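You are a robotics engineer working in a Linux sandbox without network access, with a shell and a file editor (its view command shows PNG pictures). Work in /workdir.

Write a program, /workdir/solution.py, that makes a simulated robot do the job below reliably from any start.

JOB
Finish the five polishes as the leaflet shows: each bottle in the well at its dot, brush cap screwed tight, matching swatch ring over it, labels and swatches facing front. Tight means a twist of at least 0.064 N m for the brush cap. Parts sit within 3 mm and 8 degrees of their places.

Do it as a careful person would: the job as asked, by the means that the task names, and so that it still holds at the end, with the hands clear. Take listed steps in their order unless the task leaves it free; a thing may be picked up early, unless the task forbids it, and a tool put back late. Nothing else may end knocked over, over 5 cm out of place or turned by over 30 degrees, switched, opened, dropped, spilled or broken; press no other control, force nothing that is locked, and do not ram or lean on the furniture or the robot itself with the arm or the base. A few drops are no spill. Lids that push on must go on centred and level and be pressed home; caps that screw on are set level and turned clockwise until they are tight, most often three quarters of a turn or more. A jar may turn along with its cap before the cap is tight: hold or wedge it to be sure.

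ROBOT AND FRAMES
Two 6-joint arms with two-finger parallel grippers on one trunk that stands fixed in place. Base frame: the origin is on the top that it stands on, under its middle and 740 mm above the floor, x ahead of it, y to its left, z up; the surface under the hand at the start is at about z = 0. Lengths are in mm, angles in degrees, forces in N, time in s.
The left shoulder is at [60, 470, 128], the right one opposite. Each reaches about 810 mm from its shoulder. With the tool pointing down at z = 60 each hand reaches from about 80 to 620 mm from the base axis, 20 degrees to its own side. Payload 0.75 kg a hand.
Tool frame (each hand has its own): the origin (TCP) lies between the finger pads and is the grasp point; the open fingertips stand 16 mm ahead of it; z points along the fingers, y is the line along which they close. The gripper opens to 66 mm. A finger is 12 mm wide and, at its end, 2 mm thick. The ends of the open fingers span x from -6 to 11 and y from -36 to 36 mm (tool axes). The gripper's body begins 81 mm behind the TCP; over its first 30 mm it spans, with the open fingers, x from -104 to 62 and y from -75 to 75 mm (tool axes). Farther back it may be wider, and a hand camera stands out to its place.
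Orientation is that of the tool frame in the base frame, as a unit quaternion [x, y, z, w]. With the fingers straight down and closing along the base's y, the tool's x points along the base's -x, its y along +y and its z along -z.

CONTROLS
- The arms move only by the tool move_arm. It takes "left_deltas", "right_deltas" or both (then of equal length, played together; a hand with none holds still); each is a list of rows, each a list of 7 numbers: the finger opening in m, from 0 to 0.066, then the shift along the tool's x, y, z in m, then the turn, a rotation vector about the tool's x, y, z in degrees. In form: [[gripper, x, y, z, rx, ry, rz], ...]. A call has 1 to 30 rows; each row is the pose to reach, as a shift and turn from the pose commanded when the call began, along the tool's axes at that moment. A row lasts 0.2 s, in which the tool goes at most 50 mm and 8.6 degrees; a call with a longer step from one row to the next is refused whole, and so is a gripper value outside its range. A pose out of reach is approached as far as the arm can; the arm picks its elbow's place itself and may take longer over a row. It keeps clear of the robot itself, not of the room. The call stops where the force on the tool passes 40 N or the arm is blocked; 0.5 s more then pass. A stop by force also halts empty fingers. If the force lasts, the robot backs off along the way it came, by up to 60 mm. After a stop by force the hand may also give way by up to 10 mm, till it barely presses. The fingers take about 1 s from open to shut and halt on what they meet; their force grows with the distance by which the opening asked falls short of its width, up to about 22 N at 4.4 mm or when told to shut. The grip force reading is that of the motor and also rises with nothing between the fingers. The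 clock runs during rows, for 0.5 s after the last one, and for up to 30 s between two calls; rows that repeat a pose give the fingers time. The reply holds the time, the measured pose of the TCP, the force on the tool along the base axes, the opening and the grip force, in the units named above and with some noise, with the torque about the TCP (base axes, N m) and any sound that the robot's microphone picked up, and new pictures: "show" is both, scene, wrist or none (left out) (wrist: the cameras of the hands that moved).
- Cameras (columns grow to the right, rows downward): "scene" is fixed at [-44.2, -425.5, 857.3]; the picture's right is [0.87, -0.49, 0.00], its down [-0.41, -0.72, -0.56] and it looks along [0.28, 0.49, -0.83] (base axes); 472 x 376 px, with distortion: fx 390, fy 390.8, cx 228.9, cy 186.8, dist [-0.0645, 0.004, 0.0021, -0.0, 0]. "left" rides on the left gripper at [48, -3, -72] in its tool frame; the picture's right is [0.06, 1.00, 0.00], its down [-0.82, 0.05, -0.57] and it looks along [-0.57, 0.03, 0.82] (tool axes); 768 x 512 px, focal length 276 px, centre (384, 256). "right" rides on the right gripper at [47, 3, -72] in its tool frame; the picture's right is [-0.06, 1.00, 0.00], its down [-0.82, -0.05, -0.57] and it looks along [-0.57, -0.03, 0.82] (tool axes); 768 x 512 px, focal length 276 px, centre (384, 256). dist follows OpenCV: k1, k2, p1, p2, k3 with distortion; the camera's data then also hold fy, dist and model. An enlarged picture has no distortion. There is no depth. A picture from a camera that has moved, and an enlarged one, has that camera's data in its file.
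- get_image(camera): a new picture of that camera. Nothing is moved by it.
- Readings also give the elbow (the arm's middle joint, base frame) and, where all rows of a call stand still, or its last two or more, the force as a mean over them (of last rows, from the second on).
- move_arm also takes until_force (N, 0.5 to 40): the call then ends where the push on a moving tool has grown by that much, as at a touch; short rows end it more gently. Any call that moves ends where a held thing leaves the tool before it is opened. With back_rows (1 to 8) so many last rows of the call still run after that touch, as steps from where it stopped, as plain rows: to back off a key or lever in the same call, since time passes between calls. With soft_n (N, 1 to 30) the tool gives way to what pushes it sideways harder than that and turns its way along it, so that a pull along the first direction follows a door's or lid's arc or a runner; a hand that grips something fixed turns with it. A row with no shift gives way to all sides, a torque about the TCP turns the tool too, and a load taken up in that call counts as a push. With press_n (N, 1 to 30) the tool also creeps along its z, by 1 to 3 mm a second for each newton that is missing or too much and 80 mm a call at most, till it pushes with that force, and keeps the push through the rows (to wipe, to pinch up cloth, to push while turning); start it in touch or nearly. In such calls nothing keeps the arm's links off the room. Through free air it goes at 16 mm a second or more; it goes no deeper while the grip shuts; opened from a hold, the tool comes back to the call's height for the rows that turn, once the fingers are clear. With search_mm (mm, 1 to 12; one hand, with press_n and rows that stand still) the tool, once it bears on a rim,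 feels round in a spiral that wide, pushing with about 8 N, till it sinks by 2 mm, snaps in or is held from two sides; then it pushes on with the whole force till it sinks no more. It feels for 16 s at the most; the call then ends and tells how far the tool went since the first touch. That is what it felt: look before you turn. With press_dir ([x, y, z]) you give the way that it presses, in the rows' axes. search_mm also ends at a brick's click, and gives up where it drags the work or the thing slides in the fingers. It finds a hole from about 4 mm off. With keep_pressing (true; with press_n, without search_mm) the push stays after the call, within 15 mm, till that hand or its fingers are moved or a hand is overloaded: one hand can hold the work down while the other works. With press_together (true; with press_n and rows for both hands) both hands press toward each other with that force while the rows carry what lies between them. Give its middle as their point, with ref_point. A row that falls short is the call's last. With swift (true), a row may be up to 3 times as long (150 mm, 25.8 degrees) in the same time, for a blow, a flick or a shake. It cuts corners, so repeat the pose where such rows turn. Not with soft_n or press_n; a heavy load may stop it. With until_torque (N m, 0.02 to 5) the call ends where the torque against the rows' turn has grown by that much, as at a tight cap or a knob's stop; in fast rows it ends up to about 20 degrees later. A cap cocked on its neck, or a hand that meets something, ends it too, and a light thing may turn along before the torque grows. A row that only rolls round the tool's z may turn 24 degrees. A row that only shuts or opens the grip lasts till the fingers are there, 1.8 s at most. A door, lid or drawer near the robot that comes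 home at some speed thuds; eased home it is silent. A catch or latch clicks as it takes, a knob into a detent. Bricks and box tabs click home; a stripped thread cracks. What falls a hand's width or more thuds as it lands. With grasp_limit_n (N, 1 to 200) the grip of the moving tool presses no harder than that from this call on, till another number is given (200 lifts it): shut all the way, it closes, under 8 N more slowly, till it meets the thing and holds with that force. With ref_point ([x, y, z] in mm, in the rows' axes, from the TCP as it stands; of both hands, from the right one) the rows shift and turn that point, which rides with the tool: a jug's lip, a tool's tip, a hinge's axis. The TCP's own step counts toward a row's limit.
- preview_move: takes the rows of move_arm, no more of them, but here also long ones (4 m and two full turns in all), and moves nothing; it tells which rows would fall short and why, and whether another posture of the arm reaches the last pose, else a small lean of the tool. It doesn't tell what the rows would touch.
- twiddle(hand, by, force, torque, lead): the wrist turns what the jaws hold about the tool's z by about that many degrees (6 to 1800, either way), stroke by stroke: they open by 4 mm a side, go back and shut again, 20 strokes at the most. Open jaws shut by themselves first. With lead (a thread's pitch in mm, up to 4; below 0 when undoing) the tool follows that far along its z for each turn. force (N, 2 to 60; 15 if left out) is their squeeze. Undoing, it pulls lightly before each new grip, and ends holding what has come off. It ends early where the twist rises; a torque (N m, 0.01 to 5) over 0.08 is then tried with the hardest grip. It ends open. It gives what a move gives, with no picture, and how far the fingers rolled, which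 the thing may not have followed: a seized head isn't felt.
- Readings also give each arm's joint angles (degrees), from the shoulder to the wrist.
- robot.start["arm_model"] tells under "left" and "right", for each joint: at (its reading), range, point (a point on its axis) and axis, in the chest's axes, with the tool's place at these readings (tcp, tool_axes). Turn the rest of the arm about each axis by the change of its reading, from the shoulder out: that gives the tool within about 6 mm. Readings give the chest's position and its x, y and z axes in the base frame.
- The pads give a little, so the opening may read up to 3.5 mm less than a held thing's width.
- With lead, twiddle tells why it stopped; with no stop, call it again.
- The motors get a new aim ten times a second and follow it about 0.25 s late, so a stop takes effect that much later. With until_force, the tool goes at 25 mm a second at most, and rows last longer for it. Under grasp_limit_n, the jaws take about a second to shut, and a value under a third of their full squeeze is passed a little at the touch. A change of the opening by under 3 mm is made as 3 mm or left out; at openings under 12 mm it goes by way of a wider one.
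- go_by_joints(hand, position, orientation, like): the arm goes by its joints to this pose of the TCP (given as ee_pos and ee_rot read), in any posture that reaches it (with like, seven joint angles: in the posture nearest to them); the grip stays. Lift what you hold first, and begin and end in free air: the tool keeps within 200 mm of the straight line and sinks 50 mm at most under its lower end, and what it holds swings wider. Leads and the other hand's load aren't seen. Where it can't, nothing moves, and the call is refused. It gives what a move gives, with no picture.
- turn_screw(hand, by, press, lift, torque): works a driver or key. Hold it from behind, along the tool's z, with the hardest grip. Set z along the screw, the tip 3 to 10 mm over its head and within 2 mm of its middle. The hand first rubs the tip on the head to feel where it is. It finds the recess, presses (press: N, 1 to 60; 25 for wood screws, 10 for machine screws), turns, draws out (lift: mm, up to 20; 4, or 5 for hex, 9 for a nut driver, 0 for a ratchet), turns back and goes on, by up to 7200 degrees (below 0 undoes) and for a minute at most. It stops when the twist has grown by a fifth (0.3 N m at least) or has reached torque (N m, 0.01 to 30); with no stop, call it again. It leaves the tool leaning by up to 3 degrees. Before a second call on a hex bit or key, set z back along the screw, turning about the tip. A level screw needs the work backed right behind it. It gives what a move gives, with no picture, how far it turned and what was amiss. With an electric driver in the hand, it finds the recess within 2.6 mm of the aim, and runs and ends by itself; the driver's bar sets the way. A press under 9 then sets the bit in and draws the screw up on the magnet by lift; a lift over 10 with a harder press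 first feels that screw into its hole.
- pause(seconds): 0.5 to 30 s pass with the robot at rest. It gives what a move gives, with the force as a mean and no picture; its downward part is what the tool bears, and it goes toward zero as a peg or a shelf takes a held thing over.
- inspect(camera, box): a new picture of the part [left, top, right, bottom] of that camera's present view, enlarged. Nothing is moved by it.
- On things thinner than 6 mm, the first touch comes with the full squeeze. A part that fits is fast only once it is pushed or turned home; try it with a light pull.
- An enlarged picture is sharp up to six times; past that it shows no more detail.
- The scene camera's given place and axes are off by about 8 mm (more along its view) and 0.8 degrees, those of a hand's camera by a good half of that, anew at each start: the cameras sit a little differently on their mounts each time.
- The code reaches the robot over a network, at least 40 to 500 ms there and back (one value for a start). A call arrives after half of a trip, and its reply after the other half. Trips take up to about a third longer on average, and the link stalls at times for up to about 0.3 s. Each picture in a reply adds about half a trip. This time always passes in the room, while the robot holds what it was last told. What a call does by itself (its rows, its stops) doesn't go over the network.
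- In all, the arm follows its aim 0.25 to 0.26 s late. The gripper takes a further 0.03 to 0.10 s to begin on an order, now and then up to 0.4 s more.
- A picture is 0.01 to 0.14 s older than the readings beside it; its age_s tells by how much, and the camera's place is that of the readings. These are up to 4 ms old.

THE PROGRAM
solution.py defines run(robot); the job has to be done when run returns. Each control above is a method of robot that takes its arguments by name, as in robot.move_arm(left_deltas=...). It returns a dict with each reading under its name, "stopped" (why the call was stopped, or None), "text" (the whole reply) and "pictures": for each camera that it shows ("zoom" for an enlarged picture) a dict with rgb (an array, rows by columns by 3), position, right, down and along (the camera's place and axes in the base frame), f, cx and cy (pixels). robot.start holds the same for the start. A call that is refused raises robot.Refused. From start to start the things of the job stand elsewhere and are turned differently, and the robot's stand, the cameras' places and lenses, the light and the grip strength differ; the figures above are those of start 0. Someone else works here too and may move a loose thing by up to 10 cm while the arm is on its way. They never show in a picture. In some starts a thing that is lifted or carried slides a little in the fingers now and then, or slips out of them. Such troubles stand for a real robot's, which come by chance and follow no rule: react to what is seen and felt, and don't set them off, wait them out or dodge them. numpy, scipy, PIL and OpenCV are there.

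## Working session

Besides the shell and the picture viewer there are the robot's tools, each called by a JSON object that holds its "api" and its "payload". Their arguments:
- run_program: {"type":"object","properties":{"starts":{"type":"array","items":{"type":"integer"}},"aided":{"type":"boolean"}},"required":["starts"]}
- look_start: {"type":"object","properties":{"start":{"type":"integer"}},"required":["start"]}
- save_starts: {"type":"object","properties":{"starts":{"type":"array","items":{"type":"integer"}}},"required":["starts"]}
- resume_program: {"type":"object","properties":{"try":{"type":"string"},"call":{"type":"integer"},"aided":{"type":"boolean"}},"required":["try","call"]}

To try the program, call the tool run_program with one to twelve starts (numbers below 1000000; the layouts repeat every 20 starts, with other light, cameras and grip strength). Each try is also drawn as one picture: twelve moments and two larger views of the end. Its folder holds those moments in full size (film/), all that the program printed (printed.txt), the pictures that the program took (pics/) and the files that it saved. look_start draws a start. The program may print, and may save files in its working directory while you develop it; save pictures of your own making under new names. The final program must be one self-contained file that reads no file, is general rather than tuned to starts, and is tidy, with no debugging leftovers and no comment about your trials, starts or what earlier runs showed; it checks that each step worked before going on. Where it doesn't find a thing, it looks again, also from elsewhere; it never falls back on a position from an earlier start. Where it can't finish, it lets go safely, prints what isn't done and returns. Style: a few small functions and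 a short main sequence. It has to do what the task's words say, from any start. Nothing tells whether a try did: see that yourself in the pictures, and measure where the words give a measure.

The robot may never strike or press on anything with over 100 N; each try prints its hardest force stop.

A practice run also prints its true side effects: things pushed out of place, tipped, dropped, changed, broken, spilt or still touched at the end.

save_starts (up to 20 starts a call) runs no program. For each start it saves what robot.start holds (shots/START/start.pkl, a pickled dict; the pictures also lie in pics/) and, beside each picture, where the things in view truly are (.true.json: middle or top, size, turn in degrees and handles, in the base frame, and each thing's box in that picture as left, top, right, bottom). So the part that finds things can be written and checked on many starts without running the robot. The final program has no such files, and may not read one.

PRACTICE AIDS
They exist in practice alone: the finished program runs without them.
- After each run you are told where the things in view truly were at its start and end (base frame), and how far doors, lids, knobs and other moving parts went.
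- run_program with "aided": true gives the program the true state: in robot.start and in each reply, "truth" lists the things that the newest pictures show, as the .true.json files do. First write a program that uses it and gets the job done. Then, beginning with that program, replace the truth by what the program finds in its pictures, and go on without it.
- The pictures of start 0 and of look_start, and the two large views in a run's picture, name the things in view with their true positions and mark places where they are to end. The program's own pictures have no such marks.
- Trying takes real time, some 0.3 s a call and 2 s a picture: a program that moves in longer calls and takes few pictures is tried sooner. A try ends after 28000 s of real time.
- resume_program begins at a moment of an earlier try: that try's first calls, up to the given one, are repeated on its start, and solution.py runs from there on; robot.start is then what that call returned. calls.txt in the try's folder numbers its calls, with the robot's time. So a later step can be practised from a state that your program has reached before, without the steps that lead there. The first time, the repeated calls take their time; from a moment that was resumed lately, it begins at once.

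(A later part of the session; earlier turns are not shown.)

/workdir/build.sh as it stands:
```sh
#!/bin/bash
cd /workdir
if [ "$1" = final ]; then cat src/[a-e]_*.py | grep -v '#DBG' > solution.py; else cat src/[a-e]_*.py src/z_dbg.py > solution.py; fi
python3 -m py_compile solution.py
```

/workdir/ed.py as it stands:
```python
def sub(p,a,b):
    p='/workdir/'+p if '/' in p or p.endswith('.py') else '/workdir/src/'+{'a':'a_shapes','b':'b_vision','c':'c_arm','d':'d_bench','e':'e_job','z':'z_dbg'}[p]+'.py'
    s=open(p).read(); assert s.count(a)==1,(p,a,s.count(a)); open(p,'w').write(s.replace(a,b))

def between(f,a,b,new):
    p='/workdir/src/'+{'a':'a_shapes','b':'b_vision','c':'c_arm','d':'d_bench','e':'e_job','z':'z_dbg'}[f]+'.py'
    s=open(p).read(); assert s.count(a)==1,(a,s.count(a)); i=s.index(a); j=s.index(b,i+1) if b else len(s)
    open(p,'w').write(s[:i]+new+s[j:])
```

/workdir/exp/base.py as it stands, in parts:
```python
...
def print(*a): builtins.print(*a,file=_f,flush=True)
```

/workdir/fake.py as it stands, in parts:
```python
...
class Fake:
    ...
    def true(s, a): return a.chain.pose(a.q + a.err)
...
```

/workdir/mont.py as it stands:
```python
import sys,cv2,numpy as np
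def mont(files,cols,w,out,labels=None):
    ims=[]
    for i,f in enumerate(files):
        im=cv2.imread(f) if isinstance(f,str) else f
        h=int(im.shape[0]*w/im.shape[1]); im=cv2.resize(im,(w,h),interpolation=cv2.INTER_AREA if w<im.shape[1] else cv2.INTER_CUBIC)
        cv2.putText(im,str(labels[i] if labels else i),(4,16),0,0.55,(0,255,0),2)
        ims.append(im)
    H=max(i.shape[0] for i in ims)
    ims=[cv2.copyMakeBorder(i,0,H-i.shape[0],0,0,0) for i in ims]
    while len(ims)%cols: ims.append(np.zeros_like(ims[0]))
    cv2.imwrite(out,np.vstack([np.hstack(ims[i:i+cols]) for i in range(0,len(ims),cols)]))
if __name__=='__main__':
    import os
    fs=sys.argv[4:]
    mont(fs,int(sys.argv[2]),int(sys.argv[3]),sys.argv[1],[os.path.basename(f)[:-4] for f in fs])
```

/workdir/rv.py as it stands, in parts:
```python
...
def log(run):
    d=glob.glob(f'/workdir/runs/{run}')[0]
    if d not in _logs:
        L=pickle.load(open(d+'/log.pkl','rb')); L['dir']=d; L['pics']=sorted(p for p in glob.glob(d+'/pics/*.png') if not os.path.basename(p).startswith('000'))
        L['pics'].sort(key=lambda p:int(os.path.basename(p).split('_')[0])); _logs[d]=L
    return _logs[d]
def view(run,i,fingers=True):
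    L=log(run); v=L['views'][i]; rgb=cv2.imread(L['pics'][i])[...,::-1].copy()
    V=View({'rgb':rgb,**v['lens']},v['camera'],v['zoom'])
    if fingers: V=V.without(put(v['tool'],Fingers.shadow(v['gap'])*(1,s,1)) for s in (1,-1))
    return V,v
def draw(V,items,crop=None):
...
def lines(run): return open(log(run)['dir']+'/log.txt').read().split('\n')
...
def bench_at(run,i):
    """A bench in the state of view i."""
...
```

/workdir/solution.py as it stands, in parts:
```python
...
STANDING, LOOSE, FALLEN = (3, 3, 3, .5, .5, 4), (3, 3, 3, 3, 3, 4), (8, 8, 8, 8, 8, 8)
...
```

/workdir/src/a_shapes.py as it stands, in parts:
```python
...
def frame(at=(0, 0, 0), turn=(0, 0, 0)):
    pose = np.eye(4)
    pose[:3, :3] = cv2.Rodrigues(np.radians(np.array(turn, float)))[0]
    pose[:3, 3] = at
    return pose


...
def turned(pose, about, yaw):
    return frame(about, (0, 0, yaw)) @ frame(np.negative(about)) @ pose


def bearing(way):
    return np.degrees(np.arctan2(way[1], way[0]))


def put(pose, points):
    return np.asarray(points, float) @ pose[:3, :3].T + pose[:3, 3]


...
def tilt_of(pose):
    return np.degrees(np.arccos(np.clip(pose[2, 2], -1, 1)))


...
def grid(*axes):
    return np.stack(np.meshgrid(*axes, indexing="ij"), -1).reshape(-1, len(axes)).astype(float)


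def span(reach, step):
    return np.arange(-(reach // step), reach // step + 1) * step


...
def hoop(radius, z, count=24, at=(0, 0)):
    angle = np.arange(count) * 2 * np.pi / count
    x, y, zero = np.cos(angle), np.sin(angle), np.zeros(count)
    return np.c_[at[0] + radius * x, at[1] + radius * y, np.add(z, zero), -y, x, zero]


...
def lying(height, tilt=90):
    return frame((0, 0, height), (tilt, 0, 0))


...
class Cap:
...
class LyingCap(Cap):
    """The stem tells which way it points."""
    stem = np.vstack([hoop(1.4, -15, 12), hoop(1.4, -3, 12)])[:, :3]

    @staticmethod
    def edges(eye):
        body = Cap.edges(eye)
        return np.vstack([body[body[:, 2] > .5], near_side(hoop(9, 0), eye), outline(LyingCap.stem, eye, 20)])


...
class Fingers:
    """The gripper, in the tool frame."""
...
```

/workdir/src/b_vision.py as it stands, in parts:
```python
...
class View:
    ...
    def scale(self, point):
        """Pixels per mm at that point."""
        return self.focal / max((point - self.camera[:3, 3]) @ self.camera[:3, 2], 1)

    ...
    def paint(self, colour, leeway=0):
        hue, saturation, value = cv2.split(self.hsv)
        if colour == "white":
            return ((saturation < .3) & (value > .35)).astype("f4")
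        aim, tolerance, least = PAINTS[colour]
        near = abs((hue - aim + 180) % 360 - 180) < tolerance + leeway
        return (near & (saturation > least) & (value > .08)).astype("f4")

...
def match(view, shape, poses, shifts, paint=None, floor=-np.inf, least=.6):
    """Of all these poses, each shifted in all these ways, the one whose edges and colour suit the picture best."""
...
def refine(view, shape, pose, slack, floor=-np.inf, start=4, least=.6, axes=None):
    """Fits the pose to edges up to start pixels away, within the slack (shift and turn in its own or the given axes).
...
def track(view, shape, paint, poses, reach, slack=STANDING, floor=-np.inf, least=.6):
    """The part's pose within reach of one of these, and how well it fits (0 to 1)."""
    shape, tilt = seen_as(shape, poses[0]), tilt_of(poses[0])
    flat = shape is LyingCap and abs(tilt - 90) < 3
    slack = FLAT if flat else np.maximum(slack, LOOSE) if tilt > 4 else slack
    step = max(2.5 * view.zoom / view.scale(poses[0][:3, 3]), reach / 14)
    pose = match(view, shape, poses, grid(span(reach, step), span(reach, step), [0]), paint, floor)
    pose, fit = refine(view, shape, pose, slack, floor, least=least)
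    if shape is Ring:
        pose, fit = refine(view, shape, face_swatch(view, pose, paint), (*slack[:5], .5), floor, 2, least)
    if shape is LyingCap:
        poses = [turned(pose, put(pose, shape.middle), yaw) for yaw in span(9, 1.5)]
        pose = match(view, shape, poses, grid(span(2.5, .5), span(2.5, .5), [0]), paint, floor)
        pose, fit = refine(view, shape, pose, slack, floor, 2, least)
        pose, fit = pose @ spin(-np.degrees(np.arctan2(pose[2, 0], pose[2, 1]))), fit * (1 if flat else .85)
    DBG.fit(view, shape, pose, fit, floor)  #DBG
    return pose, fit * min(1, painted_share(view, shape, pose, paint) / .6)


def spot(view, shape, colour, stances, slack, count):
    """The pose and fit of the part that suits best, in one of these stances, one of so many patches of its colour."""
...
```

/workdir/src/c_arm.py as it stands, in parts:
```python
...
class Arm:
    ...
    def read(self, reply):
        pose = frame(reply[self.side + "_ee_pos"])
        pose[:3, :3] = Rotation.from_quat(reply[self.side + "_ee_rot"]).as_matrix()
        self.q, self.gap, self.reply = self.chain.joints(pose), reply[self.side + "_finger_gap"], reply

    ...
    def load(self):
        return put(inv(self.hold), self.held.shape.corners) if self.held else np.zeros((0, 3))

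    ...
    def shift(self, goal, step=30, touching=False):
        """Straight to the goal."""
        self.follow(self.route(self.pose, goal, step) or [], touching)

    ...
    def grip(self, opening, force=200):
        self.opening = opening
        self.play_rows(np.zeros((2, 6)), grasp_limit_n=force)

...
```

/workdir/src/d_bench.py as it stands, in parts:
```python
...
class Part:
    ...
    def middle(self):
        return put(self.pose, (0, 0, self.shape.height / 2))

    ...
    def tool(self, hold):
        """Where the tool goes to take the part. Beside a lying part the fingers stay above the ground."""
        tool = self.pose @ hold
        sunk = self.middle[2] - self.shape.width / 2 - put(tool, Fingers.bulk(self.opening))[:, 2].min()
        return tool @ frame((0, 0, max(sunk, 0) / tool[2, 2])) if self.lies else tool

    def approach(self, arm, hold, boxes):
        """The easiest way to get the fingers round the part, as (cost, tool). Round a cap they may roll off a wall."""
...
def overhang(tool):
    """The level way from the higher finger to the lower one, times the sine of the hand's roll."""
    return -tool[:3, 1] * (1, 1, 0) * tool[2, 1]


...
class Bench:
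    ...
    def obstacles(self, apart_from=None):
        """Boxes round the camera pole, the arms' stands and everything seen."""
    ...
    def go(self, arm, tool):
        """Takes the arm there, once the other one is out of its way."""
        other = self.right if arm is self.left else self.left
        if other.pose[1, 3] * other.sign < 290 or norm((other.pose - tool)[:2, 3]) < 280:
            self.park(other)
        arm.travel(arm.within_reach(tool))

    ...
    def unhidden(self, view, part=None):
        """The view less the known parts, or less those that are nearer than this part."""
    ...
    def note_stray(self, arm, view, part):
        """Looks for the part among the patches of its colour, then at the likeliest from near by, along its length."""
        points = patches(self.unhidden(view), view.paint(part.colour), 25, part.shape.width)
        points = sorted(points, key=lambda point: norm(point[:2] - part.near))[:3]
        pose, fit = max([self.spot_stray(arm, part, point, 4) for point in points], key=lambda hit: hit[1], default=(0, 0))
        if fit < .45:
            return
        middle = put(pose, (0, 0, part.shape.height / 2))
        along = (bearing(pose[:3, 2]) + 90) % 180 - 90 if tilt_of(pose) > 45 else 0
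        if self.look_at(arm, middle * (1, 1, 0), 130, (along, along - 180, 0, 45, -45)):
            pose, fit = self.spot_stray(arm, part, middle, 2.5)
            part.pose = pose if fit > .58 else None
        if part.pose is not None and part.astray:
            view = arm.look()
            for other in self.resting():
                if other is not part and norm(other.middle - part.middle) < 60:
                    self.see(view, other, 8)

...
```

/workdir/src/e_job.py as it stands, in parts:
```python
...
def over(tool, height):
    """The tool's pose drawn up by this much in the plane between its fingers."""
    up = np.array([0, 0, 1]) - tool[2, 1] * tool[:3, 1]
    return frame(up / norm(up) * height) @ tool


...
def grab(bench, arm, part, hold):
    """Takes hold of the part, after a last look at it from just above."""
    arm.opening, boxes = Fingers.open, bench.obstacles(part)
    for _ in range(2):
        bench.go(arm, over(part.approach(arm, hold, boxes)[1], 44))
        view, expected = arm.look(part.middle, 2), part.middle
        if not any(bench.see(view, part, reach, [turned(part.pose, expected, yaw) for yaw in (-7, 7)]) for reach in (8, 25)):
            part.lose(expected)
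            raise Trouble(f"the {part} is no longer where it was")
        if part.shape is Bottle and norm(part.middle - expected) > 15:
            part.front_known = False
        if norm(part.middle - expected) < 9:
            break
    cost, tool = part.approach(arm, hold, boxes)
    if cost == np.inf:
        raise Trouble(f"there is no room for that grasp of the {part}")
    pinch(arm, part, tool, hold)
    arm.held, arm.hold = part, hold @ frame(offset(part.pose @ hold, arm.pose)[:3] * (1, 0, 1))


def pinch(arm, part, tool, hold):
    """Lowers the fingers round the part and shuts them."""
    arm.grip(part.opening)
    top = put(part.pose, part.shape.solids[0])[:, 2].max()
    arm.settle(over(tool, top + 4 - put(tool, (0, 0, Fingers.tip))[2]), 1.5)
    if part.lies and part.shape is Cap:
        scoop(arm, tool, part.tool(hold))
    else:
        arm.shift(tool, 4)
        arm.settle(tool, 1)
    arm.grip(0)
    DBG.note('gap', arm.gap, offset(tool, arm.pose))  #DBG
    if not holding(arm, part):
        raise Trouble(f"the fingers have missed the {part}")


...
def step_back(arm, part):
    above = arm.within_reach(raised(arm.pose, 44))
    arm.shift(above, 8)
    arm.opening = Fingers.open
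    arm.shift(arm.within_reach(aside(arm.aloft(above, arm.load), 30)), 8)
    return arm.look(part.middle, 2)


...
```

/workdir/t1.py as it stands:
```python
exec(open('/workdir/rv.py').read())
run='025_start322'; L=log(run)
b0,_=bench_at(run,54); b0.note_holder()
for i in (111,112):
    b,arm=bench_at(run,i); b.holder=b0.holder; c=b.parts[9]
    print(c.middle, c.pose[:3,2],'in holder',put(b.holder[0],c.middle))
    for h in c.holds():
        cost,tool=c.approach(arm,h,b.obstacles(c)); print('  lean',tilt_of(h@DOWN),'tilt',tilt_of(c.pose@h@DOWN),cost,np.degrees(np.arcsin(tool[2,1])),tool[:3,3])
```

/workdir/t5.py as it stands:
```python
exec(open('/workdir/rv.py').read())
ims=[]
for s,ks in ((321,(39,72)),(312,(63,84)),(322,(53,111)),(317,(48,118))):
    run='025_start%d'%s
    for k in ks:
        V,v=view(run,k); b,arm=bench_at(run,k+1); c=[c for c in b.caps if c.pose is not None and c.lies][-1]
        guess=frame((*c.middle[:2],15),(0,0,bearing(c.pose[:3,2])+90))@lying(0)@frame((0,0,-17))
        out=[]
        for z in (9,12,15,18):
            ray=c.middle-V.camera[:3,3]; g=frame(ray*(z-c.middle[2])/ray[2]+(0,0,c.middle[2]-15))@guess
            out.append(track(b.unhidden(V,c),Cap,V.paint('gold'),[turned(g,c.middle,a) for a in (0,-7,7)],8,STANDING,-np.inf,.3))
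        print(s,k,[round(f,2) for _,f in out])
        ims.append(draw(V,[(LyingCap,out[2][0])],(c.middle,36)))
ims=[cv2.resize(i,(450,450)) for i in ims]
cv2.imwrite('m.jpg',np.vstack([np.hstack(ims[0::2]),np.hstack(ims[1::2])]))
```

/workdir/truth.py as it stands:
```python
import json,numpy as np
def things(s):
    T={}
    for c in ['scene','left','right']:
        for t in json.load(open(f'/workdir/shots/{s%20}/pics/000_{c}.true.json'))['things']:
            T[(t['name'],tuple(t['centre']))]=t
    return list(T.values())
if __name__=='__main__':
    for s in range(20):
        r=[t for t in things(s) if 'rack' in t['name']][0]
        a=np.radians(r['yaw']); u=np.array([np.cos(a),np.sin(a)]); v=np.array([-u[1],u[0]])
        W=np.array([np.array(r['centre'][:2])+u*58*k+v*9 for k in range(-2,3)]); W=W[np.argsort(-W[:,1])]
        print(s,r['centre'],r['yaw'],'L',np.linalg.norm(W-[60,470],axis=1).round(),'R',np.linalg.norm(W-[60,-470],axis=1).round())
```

View /workdir/m.jpg

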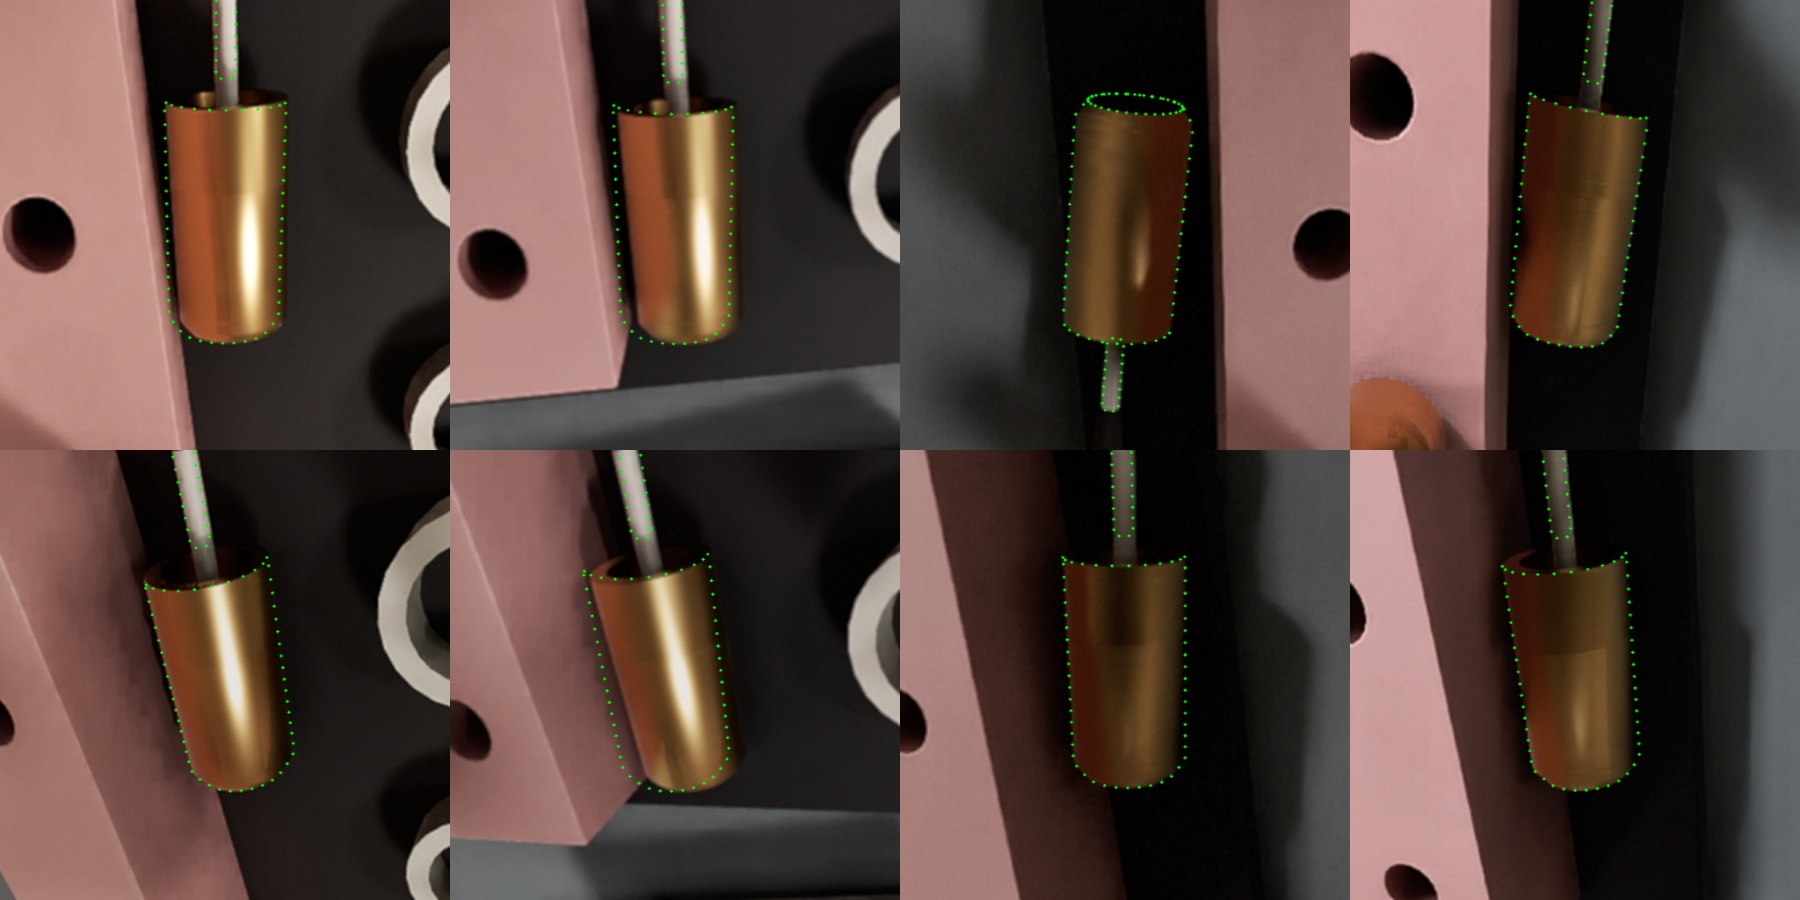

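```bash
cd /workdir && cat > t6.py <<'EOF'
exec(open('/workdir/rv.py').read())
import json
for d in sorted(glob.glob('runs/02[45]_start*')):
    run=d[5:]; lay=int(run.split('start')[1])%20
    if not os.path.exists(d+'/log.pkl'): continue
    T=[x['centre'] for f in glob.glob(f'shots/{lay}/pics/*.true.json') for x in json.load(open(f))['things'] if 'cap' in x['name'] and x['tilt']>45]
    if not T: continue
    out=''
    n=0
    for l in lines(run):
        if '===== seat_cap' in l: break
        if 'stray gold cap' in l and 'False' not in l and n<7:
            k=int(l.split()[2][1:]); V,v=view(run,k); b,_=bench_at(run,k); n+=1
            pose,fit=spot(b.unhidden(V),Cap,'gold',Cap.fallen,FALLEN,2)
            if pose is None: continue
            ok=norm((pose[:3,3]-T[0])[:2])<42
            out+=' %s%.1f:%.2f(z%.0f,t%.0f,b%.0f)'%('T' if ok else 'F',V.zoom,fit,pose[2,3],tilt_of(pose),bearing(pose[:3,2]))
    print(run,out,flush=True)
EOF
time python3 t6.py
```

```text
024_start123 
024_start301 
024_start302 
024_start303 
024_start304 
024_start307 
025_start308  F4.0:0.17(z30,t132,b-103) F4.0:0.50(z30,t90,b91) F4.0:0.08(z33,t137,b89) T2.5:0.72(z15,t90,b-79)
025_start312  T4.0:0.72(z15,t90,b87) T4.0:0.80(z15,t90,b87) F4.0:0.23(z65,t73,b-177) T2.5:0.61(z15,t90,b86) T4.0:0.64(z15,t90,b87) F4.0:0.28(z30,t90,b167) F4.0:0.23(z30,t90,b163)
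025_start314  T4.0:0.16(z51,t1,b12) F4.0:0.16(z15,t116,b178) T4.0:0.17(z53,t1,b-5) T4.0:0.13(z53,t2,b-68) T4.0:0.57(z15,t90,b-90) T4.0:0.60(z15,t90,b-90) T2.5:0.84(z15,t90,b-89)
025_start317  T4.0:0.43(z28,t135,b60) T4.0:0.42(z28,t135,b60) T2.5:0.88(z15,t90,b-97)
025_start321  T4.0:0.63(z15,t90,b80) T4.0:0.63(z15,t90,b81) T4.0:0.58(z15,t90,b81) T2.5:0.64(z15,t90,b84)
025_start322  T4.0:0.65(z15,t90,b-99) T4.0:0.49(z15,t90,b91) F4.0:0.47(z15,t90,b177) T2.5:0.75(z15,t90,b-98)
real	2m5.717s
user	2m1.745s
sys	0m1.181s
```

```bash
cd /workdir && cat > t7.py <<'EOF'
exec(open('/workdir/rv.py').read())
ims=[]
for s,ks in ((321,(39,72)),(312,(63,84)),(322,(53,111)),(317,(48,118)),(314,(48,)),(308,(54,))):
    run='025_start%d'%s
    for k in ks:
        V,v=view(run,k); b,arm=bench_at(run,k+1); c=[c for c in b.caps if c.pose is not None and c.lies][-1]
        h,sat,val=cv2.split(V.hsv)
        V.rgb=(np.dstack([V.paint('gold'),V.paint('gold',8),(sat>.55)&(val>.08)])*255).astype('u1')
        ims.append(draw(V,[],(c.middle,36)))
ims=[cv2.resize(i,(300,300)) for i in ims]
cv2.imwrite('m.jpg',np.vstack([np.hstack(ims[0::2]),np.hstack(ims[1::2])]))
EOF
python3 t7.py
```

```text
(no output)
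```

View /workdir/m.jpg

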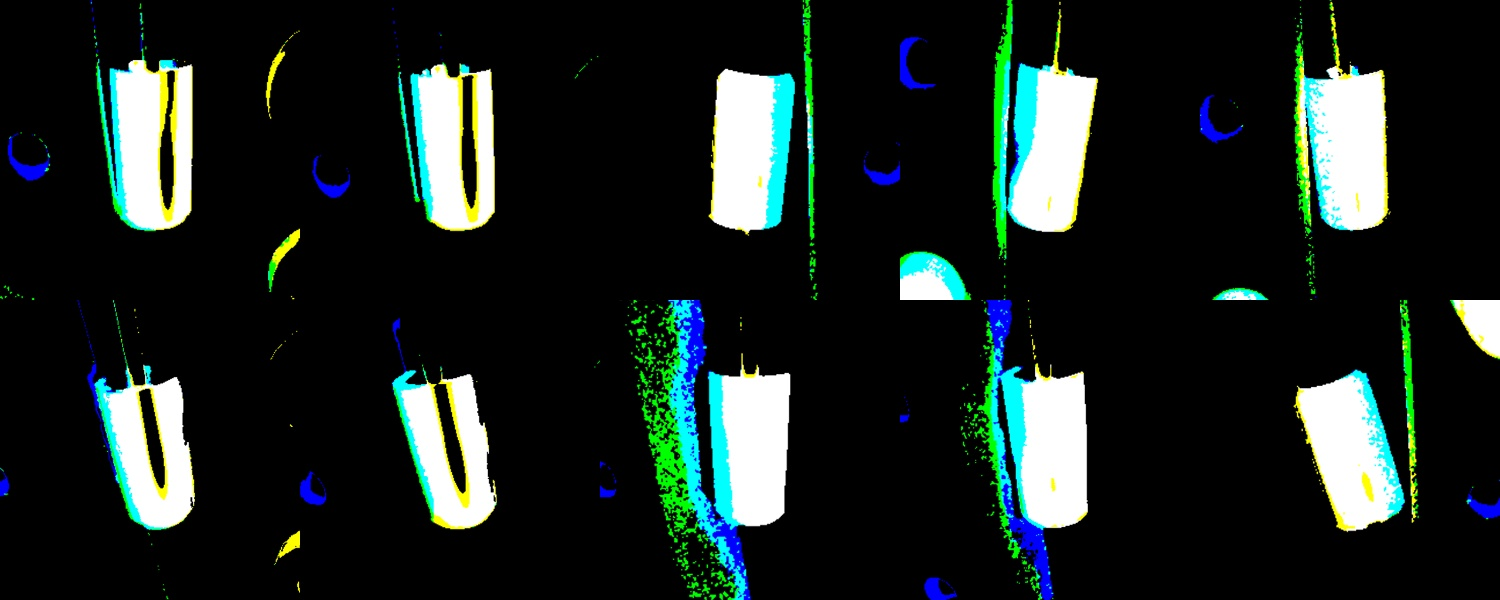

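```bash
cd /workdir && cat > p6.py <<'EOF'
from ed import sub, between
sub('a','''    stem = np.vstack([hoop(1.4, -15, 12), hoop(1.4, -3, 12)])[:, :3]
''','''    stem = np.vstack([hoop(1.4, -15, 12), hoop(1.4, -3, 12)])[:, :3]
    painted = grid((-8.2, -7.2, -1, 1, 7.2, 8.2), [0], (4, 12, 22, 29))
''')
sub('b','''grid(span(2.5, .5), span(2.5, .5), [0]), paint, floor)''','''grid(span(2.5, .5), span(2.5, .5), [0]), 4 * view.paint("gold", 8), floor)''')
sub('d','''        if fit < .45:
            return
        middle''','''        if fit < .38:
            return
        middle''')
sub('d','part.pose = pose if fit > .58 else None','part.pose = pose if fit > (.5 if part.shape is Cap else .58) else None')
EOF
python3 p6.py; python3 t5.py | sed 's/np.float64//g'
```

```text
321 39 [(0.74), (0.7), (0.83), (0.71)]
321 72 [(0.55), (0.53), (0.45), (0.36)]
312 63 [(0.72), (0.74), (0.71), (0.47)]
312 84 [(0.36), (0.37), (0.37), (0.37)]
322 53 [(0.55), (0.74), (0.75), (0.56)]
322 111 [(0.61), (0.61), (0.65), (0.43)]
317 48 [(0.57), (0.7), (0.86), (0.66)]
317 118 [(0.57), (0.63), (0.55), (0.47)]
```

View /workdir/m.jpg

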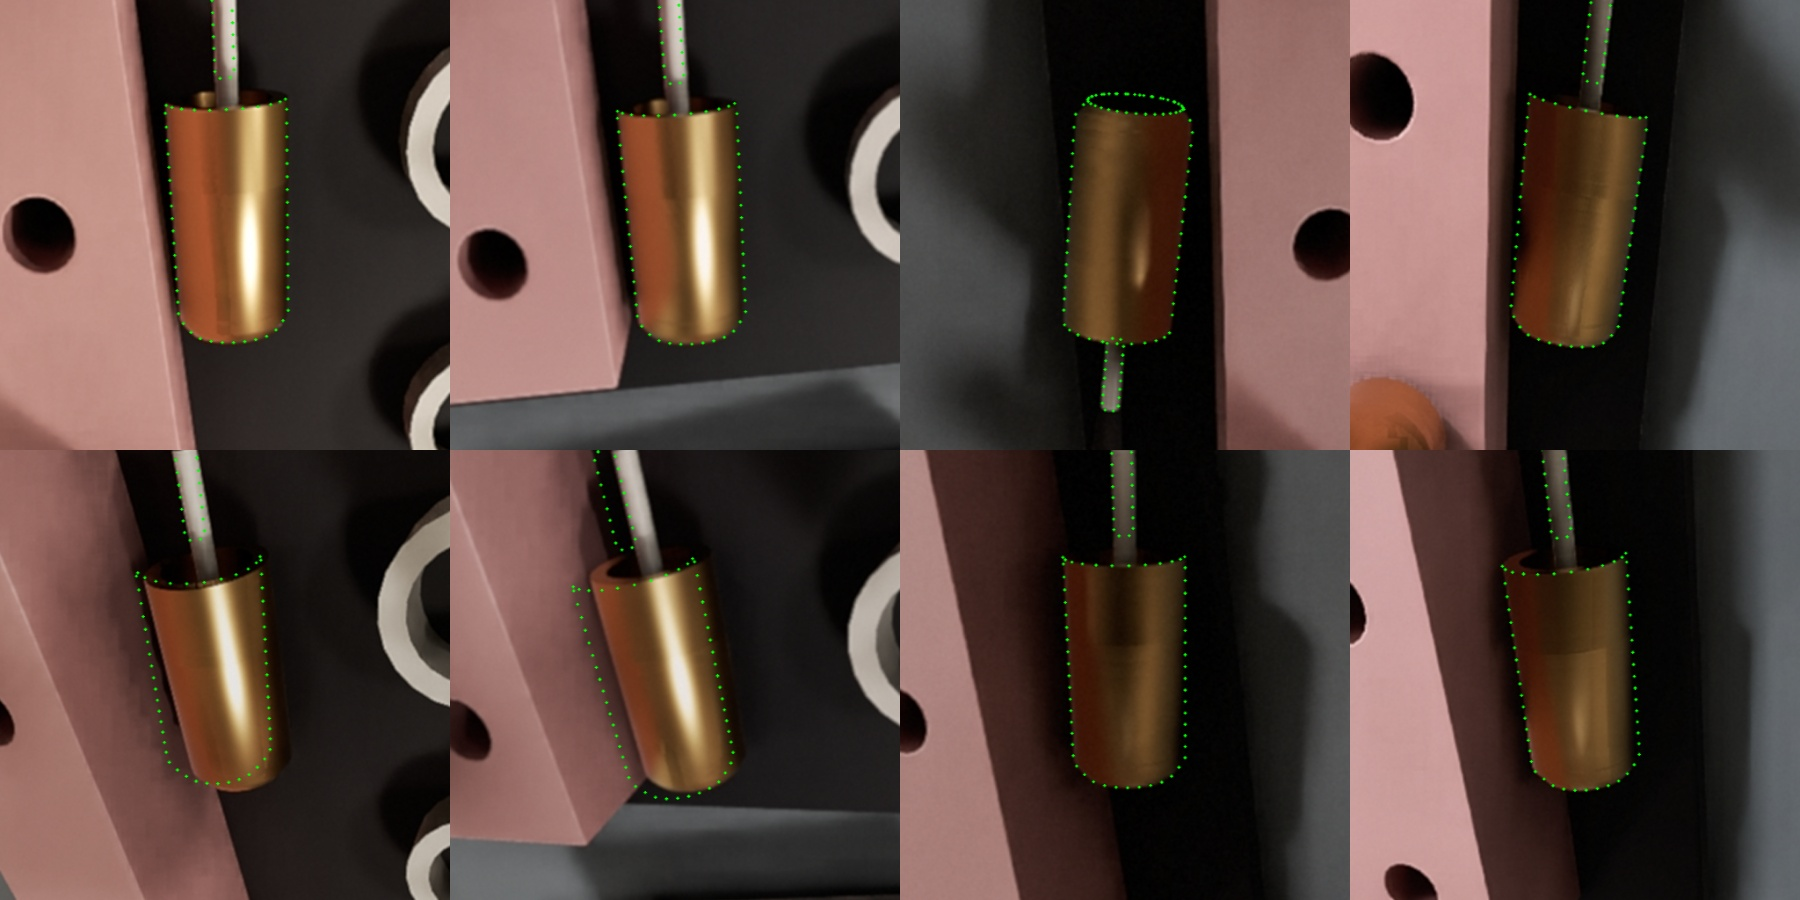

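```bash
cd /workdir && cat > t8.py <<'EOF'
exec(open('/workdir/rv.py').read())
ims=[]
for s,k in ((321,72),(312,84)):
    run='025_start%d'%s
    V,v=view(run,k); b,arm=bench_at(run,k+1); c=[c for c in b.caps if c.pose is not None and c.lies][-1]
    U=b.unhidden(V,c)
    guess=frame((*c.middle[:2],15),(0,0,bearing(c.pose[:3,2])+90))@lying(0)@frame((0,0,-17))
    ray=c.middle-V.camera[:3,3]; g=frame(ray*(15-c.middle[2])/ray[2]+(0,0,c.middle[2]-15))@guess
    p1=match(U,LyingCap,[turned(g,c.middle,a) for a in (0,-7,7)],grid(span(8,1.1),span(8,1.1),[0]),V.paint('gold'))
    p2=refine(U,LyingCap,p1,FLAT,least=.3)[0]
    p3=match(U,LyingCap,[turned(p2,put(p2,Cap.middle),a) for a in span(9,1.5)],grid(span(2.5,.5),span(2.5,.5),[0]),4*V.paint('gold',8))
    p4=match(U,LyingCap,[turned(g,c.middle,a) for a in span(12,1.5)],grid(span(8,.7),span(8,.7),[0]),4*V.paint('gold',8))
    print(V.scale(c.middle),refine(U,LyingCap,p4,FLAT,start=2,least=.3)[1])
    ims+=[draw(U,[(LyingCap,p)],(c.middle,36)) for p in (p1,p2,p3,p4)]
ims=[cv2.resize(i,(400,400)) for i in ims]
cv2.imwrite('m.jpg',np.vstack([np.hstack(ims[:4]),np.hstack(ims[4:])]))
EOF
python3 t8.py
```

```text
4.688071470506069 0.3466666666666667
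4.302681670537912 0.3684210526315789
```

View /workdir/m.jpg

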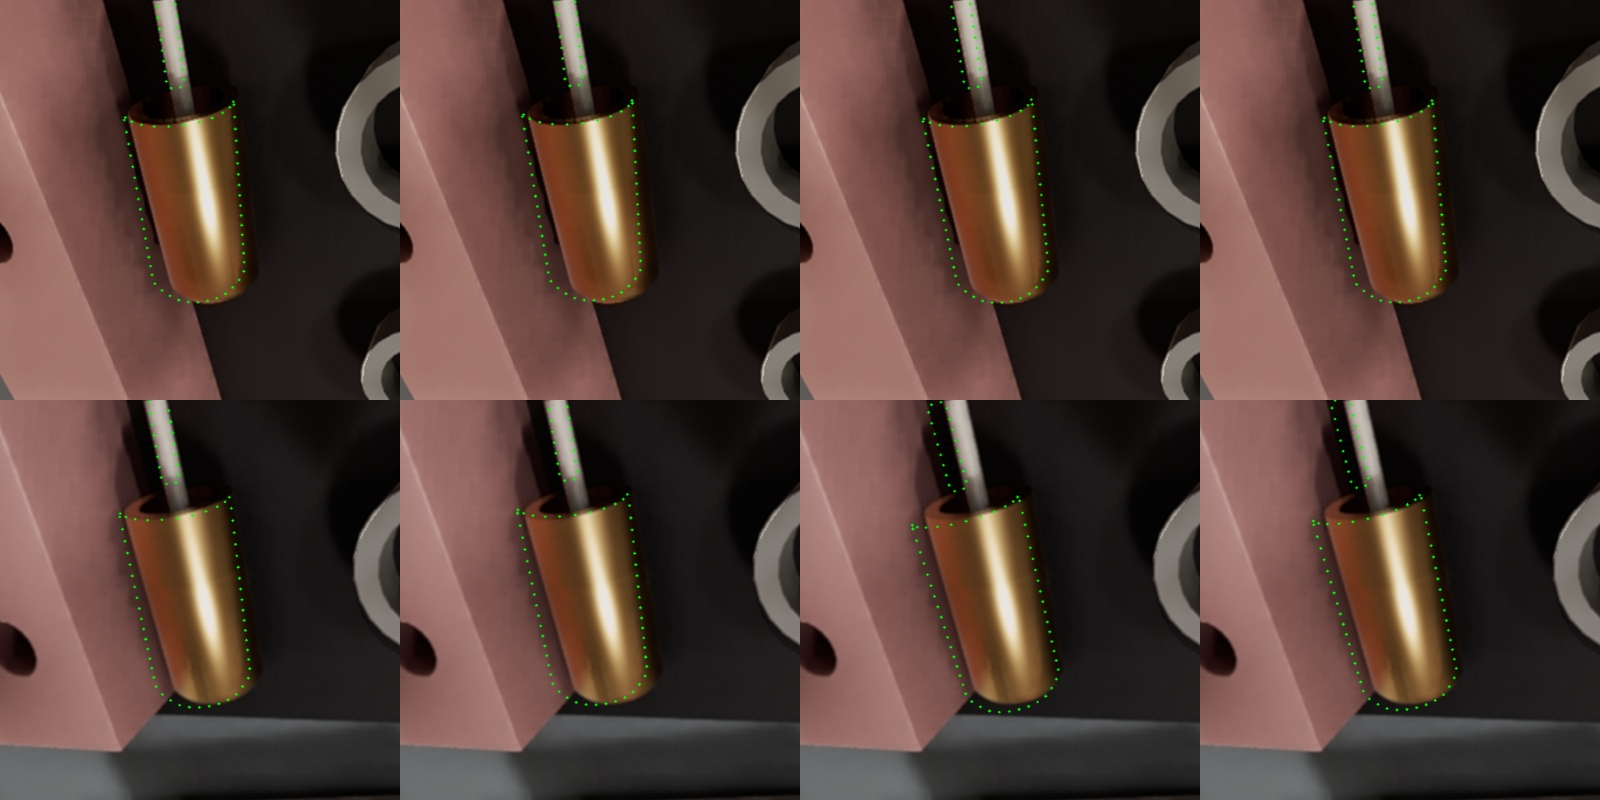

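```bash
cd /workdir && cat > p7.py <<'EOF'
from ed import sub, between
sub('e','''    arm.opening, boxes = Fingers.open, bench.obstacles(part)
    for _ in range(2):
        bench.go(arm, over(part.approach(arm, hold, boxes)[1], 44))''','''    arm.opening = Fingers.open
    for _ in range(2):
        bench.go(arm, over(part.tool(hold), 44))''')
sub('e','cost, tool = part.approach(arm, hold, boxes)','cost, tool = part.approach(arm, hold, bench.obstacles(part))')
sub('e','''    arm.grip(part.opening)
    top =''','''    arm.grip(part.opening)
    if norm(overhang(tool)) > .1:
        arm.shift(over(tool, 44))
    top =''')
EOF
python3 p7.py; sed -i 's/b.holder=b0.holder/b.fixtures=b0.fixtures/' t1.py; grep -n "holder\|leaflet" fake.py | head; awk '$1>=395 && $1<=530' runs/025_start317/log.txt | grep -vE "settle|lined|in hand" | cut -c1-130 | head -60
```

```text
22:        s.holder = put(frame(row[0], (0, 0, np.degrees(np.arctan2(y, x)))), grid((-20, np.hypot(x, y) + 20), (-14.5, 14.5), (0, 38)))
115:        fill(s.holder, (70, 70, 80))
 398 c252 v64 see gold cap 0.88 [-2.28  0.37  0.66 -0.19 -0.01  0.13]
 407 c259 v64 gap 16.80 [ 0.01 -0.3  -0.08  0.05 -0.18 -0.13]
 409 c260 v64 END 3.88 [365.45  31.71  56.17] 0.00 [61.4  53.53 43.13 -7.38 71.44 33.  ]
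 414 c262 v65 see yellow bottle 0.96 [ 0.04 -0.59  0.42 -0.05 -0.24  0.19]
 420 c266 v65 lowered 19 [0.65 1.38 5.68] [10.1, 18.4, 2.4]
 420 c266 v65 TROUBLE the gold cap does not go in
 423 c268 v65 ===== seat_cap yellow
 423 c268 v65 END 3.03 [365.45  31.71  56.17] 0.00 [61.43 53.79 42.75 -7.55 71.63 33.03]
 424 c270 v66 see yellow bottle 0.95 [-0.15 -0.04  0.41  0.07 -0.22 -0.08]
 428 c272 v66 lowered 19 [-0.48  0.6   1.32] [11.6, 21.3, 2.0]
 429 c273 v66 lowered 10 [-0.27 -0.14 -1.28] [-1.1, -2.4, 2.2]
 429 c274 v67 hovering 8.25 tilt 0.20
 429 c274 v67 see yellow bottle 0.92 [ 0.55 -1.63  1.8  -0.69 -0.35  2.17]
 435 c279 v67 PECK 1 [-0.21 -1.21 -1.83] aim [0. 0. 0.]
 435 c280 v68 hovering -3.00 tilt 0.73
 442 c285 v69 see rack 0.89 [-0.29  0.48  0.37  0.03  0.03  0.13]
 442 c285 v69 see gold cap 0.91 [ 1.61 -0.22  3.95  5.04  8.16 -0.64]
 442 c285 v69 RIM [ 1.63 -0.25  8.94  5.46  8.34 -0.62] 9.59
 450 c289 v71 see rack 0.95 [-0.34  0.14 -0.14  0.49 -0.06 -0.05]
 450 c289 v71 see gold cap 0.52 [ 4.86 -1.15  2.99  3.51  3.59 -0.02]
 450 c289 v71 RIM [ 4.88 -1.14  7.97  3.44  3.82 -0.03] 5.02
 450 c289 v71 see gold cap 0.92 [-2.99  1.2   1.18  2.68  4.96 -0.88]
 450 c289 v71 TROUBLE the cap has not slipped over the neck
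 453 c291 v71 ===== seat_cap yellow
 456 c293 v72 see gold cap 0.99 [ 0.28 -0.13 -0.1   0.04  0.41  0.09]
 464 c298 v72 gap 16.80 [ 0.38  1.06  0.45 -0.03 -0.15 -0.02]
 464 c299 v73 hovering 1.25 tilt 9.01
 466 c301 v74 hovering 5.25 tilt 8.65
 466 c301 v74 see yellow bottle 0.89 [-2.62  0.53  1.51 -0.73  1.9  -1.66]
 473 c307 v74 PECK 1 [-0.14 -0.48 -2.1 ] aim [0. 0. 0.]
 473 c308 v75 hovering -3.50 tilt 0.89
 481 c313 v76 see rack 0.99 [ 0.19  0.05 -0.28 -0.11  0.16 -0.01]
 481 c313 v76 see gold cap 0.81 [-2.33 -0.06  4.18  4.22 -6.42 -0.01]
 481 c313 v76 RIM [-2.32 -0.07  9.19  4.26 -6.35 -0.02] 7.68
 485 c316 v78 see rack 0.93 [-0.22  0.14  0.13  0.22 -0.1   0.01]
 485 c316 v78 see gold cap 0.59 [-3.49  1.95  2.23  4.35 -5.4   0.35]
 485 c316 v78 RIM [-3.49  1.95  7.24  4.17 -5.23  0.36] 6.93
 485 c316 v78 see gold cap 0.93 [ 2.69 -1.56  2.48 -0.29 -4.1   0.3 ]
 485 c316 v78 TROUBLE the cap has not slipped over the neck
 488 c318 v78 ===== seat_cap yellow
 491 c320 v79 see gold cap 0.89 [ 0.35 -0.39  0.19  0.22 -0.14  4.47]
 502 c328 v79 gap 16.80 [-0.08 -0.23 -0.11 -0.16 -0.09  0.05]
 502 c329 v80 hovering 3.50 tilt 10.17
 502 c329 v80 see yellow bottle 0.94 [ 2.37 -0.02  0.93 -0.25  0.97  0.23]
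 509 c335 v80 PECK 1 [ 0.14 -0.16 -5.65] aim [0. 0. 0.]
 509 c336 v81 hovering -4.50 tilt 1.05
 516 c341 v82 see rack 0.99 [ 0.36  0.01  0.18 -0.03  0.07  0.15]
 516 c341 v82 see gold cap 0.93 [ 0.78  0.58  0.85  0.4  -0.37  1.76]
 516 c341 v82 RIM [ 0.79  0.58  5.85  0.24 -0.27  1.76] 0.54
 516 c341 v82 ===== seat_cap teal
 516 c341 v82 PLAN gold cap 24 6.28 right lean 15.00 [ 25.43  22.84  97.85 -13.33  66.91 120.35]
 524 c344 v83 see gold cap 0.89 [-2.54  0.69  0.55 -0.19 -0.15 -0.77]
```

```bash
cd /workdir && ./build.sh && (timeout 500 python3 fake.py 0 > f0.txt 2>&1 & timeout 500 python3 fake.py 5 > f5.txt 2>&1; wait); tail -5 f0.txt f5.txt | cut -c1-200; grep -hE "TROUBLE|RING|leaflet|Error|FINISH" fake/0/log.txt fake/5/log.txt | cut -c1-150 | head -40
```

```text
  44 c24 v10 leaflet 0.42 [423.95  -2.15  -1.24]
  46 c26 v11 leaflet 0.19 [424.89  -1.97  -0.73]
  48 c28 v12 leaflet 0.44 [425.73   1.26  -0.49]
  51 c30 v13 leaflet 0.37 [425.94   4.3   -0.47]
  53 c32 v14 leaflet 0.23 [425.02  10.06  -0.95]
  55 c34 v15 leaflet 0.41 [429.2    1.35  -0.33]
 869 c468 v101 RING 0.51 1.00 [ 0.31 -0.34  0.   -0.07 -0.03  0.16]
 958 c514 v109 RING 0.53 1.00 [-0.06 -0.49  0.07 -0.02  0.01  0.01]
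1019 c543 v114 RING 0.53 1.00 [ 0.13 -0.09  0.07 -0.06 -0.02 -0.01]
1067 c570 v119 RING 0.66 1.00 [ 0.07  0.02 -0.02  0.01 -0.02 -0.1 ]
1108 c591 v124 RING 0.51 1.00 [-0.18  0.13 -0.11 -0.03 -0.01  0.22]
1120 c597 v124 FINISHED cpu 93.95
  45 c25 v11 leaflet 0.04 [373.85 -17.39  -0.05]
  47 c27 v12 leaflet 0.01 [374.03 -17.41   0.01]
  49 c29 v13 leaflet 0.01 [373.58  90.63  -0.14]
  52 c31 v14 leaflet 0.00 [500.  114.6   0. ]
  54 c33 v15 leaflet 0.01 [373.97  72.6   -0.02]
  56 c35 v16 leaflet 0.00 [503.   18.6   0. ]
 878 c483 v103 RING 0.39 1.00 [-0.31  0.05 -0.09 -0.08 -0.05 -0.02]
 878 c483 v103 TROUBLE the ring is not down on its bottle
 882 c488 v105 RING 0.38 1.00 [-0.29  0.07 -0.05 -0.11 -0.02 -0.09]
 958 c548 v138 TROUBLE the red ring is nowhere to be seen
 964 c553 v140 RING 0.39 1.00 [-0.3   0.07 -0.04 -0.09 -0.02 -0.11]
1038 c610 v171 TROUBLE the red ring is nowhere to be seen
1044 c615 v173 RING 0.38 1.00 [-0.29  0.12 -0.08 -0.09 -0.01 -0.14]
1117 c672 v204 TROUBLE the red ring is nowhere to be seen
1123 c677 v206 RING 0.37 1.00 [-0.31  0.08 -0.11 -0.1  -0.04 -0.04]
1207 c741 v241 TROUBLE the red ring is nowhere to be seen
1255 c772 v246 RING 0.68 1.00 [ 0.14 -0.33 -0.11 -0.07 -0.07 -0.42]
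1311 c801 v251 RING 0.38 1.00 [-0.01  0.27 -0.09 -0.11 -0.   -0.11]
1311 c801 v251 TROUBLE the ring is not down on its bottle
1315 c806 v253 RING 0.38 1.00 [-0.05  0.25 -0.09 -0.08 -0.04 -0.13]
1409 c872 v287 TROUBLE the teal ring is nowhere to be seen
1416 c877 v289 RING 0.40 1.00 [-0.01  0.18  0.06 -0.06  0.03 -0.23]
1507 c944 v324 TROUBLE the teal ring is nowhere to be seen
1514 c949 v326 RING 0.39 1.00 [-0.01  0.21  0.   -0.1  -0.02 -0.11]
1603 c1012 v358 TROUBLE the teal ring is nowhere to be seen
1610 c1017 v360 RING 0.40 1.00 [-0.03  0.22 -0.01 -0.09  0.   -0.18]
1699 c1081 v393 TROUBLE the teal ring is nowhere to be seen
1743 c1112 v398 RING 0.33 0.09 [ -0.64  -2.39  -0.01  -0.01  -0.05 -36.26]tail: option used in invalid context -- 5
```

```bash
cd /workdir; ./build.sh; wc -l solution.py src/*.py; python3 -c "import solution"
```

```text
  1738 solution.py
   293 src/a_shapes.py
   258 src/b_vision.py
   269 src/c_arm.py
   355 src/d_bench.py
   521 src/e_job.py
    42 src/z_dbg.py
  3476 total
```

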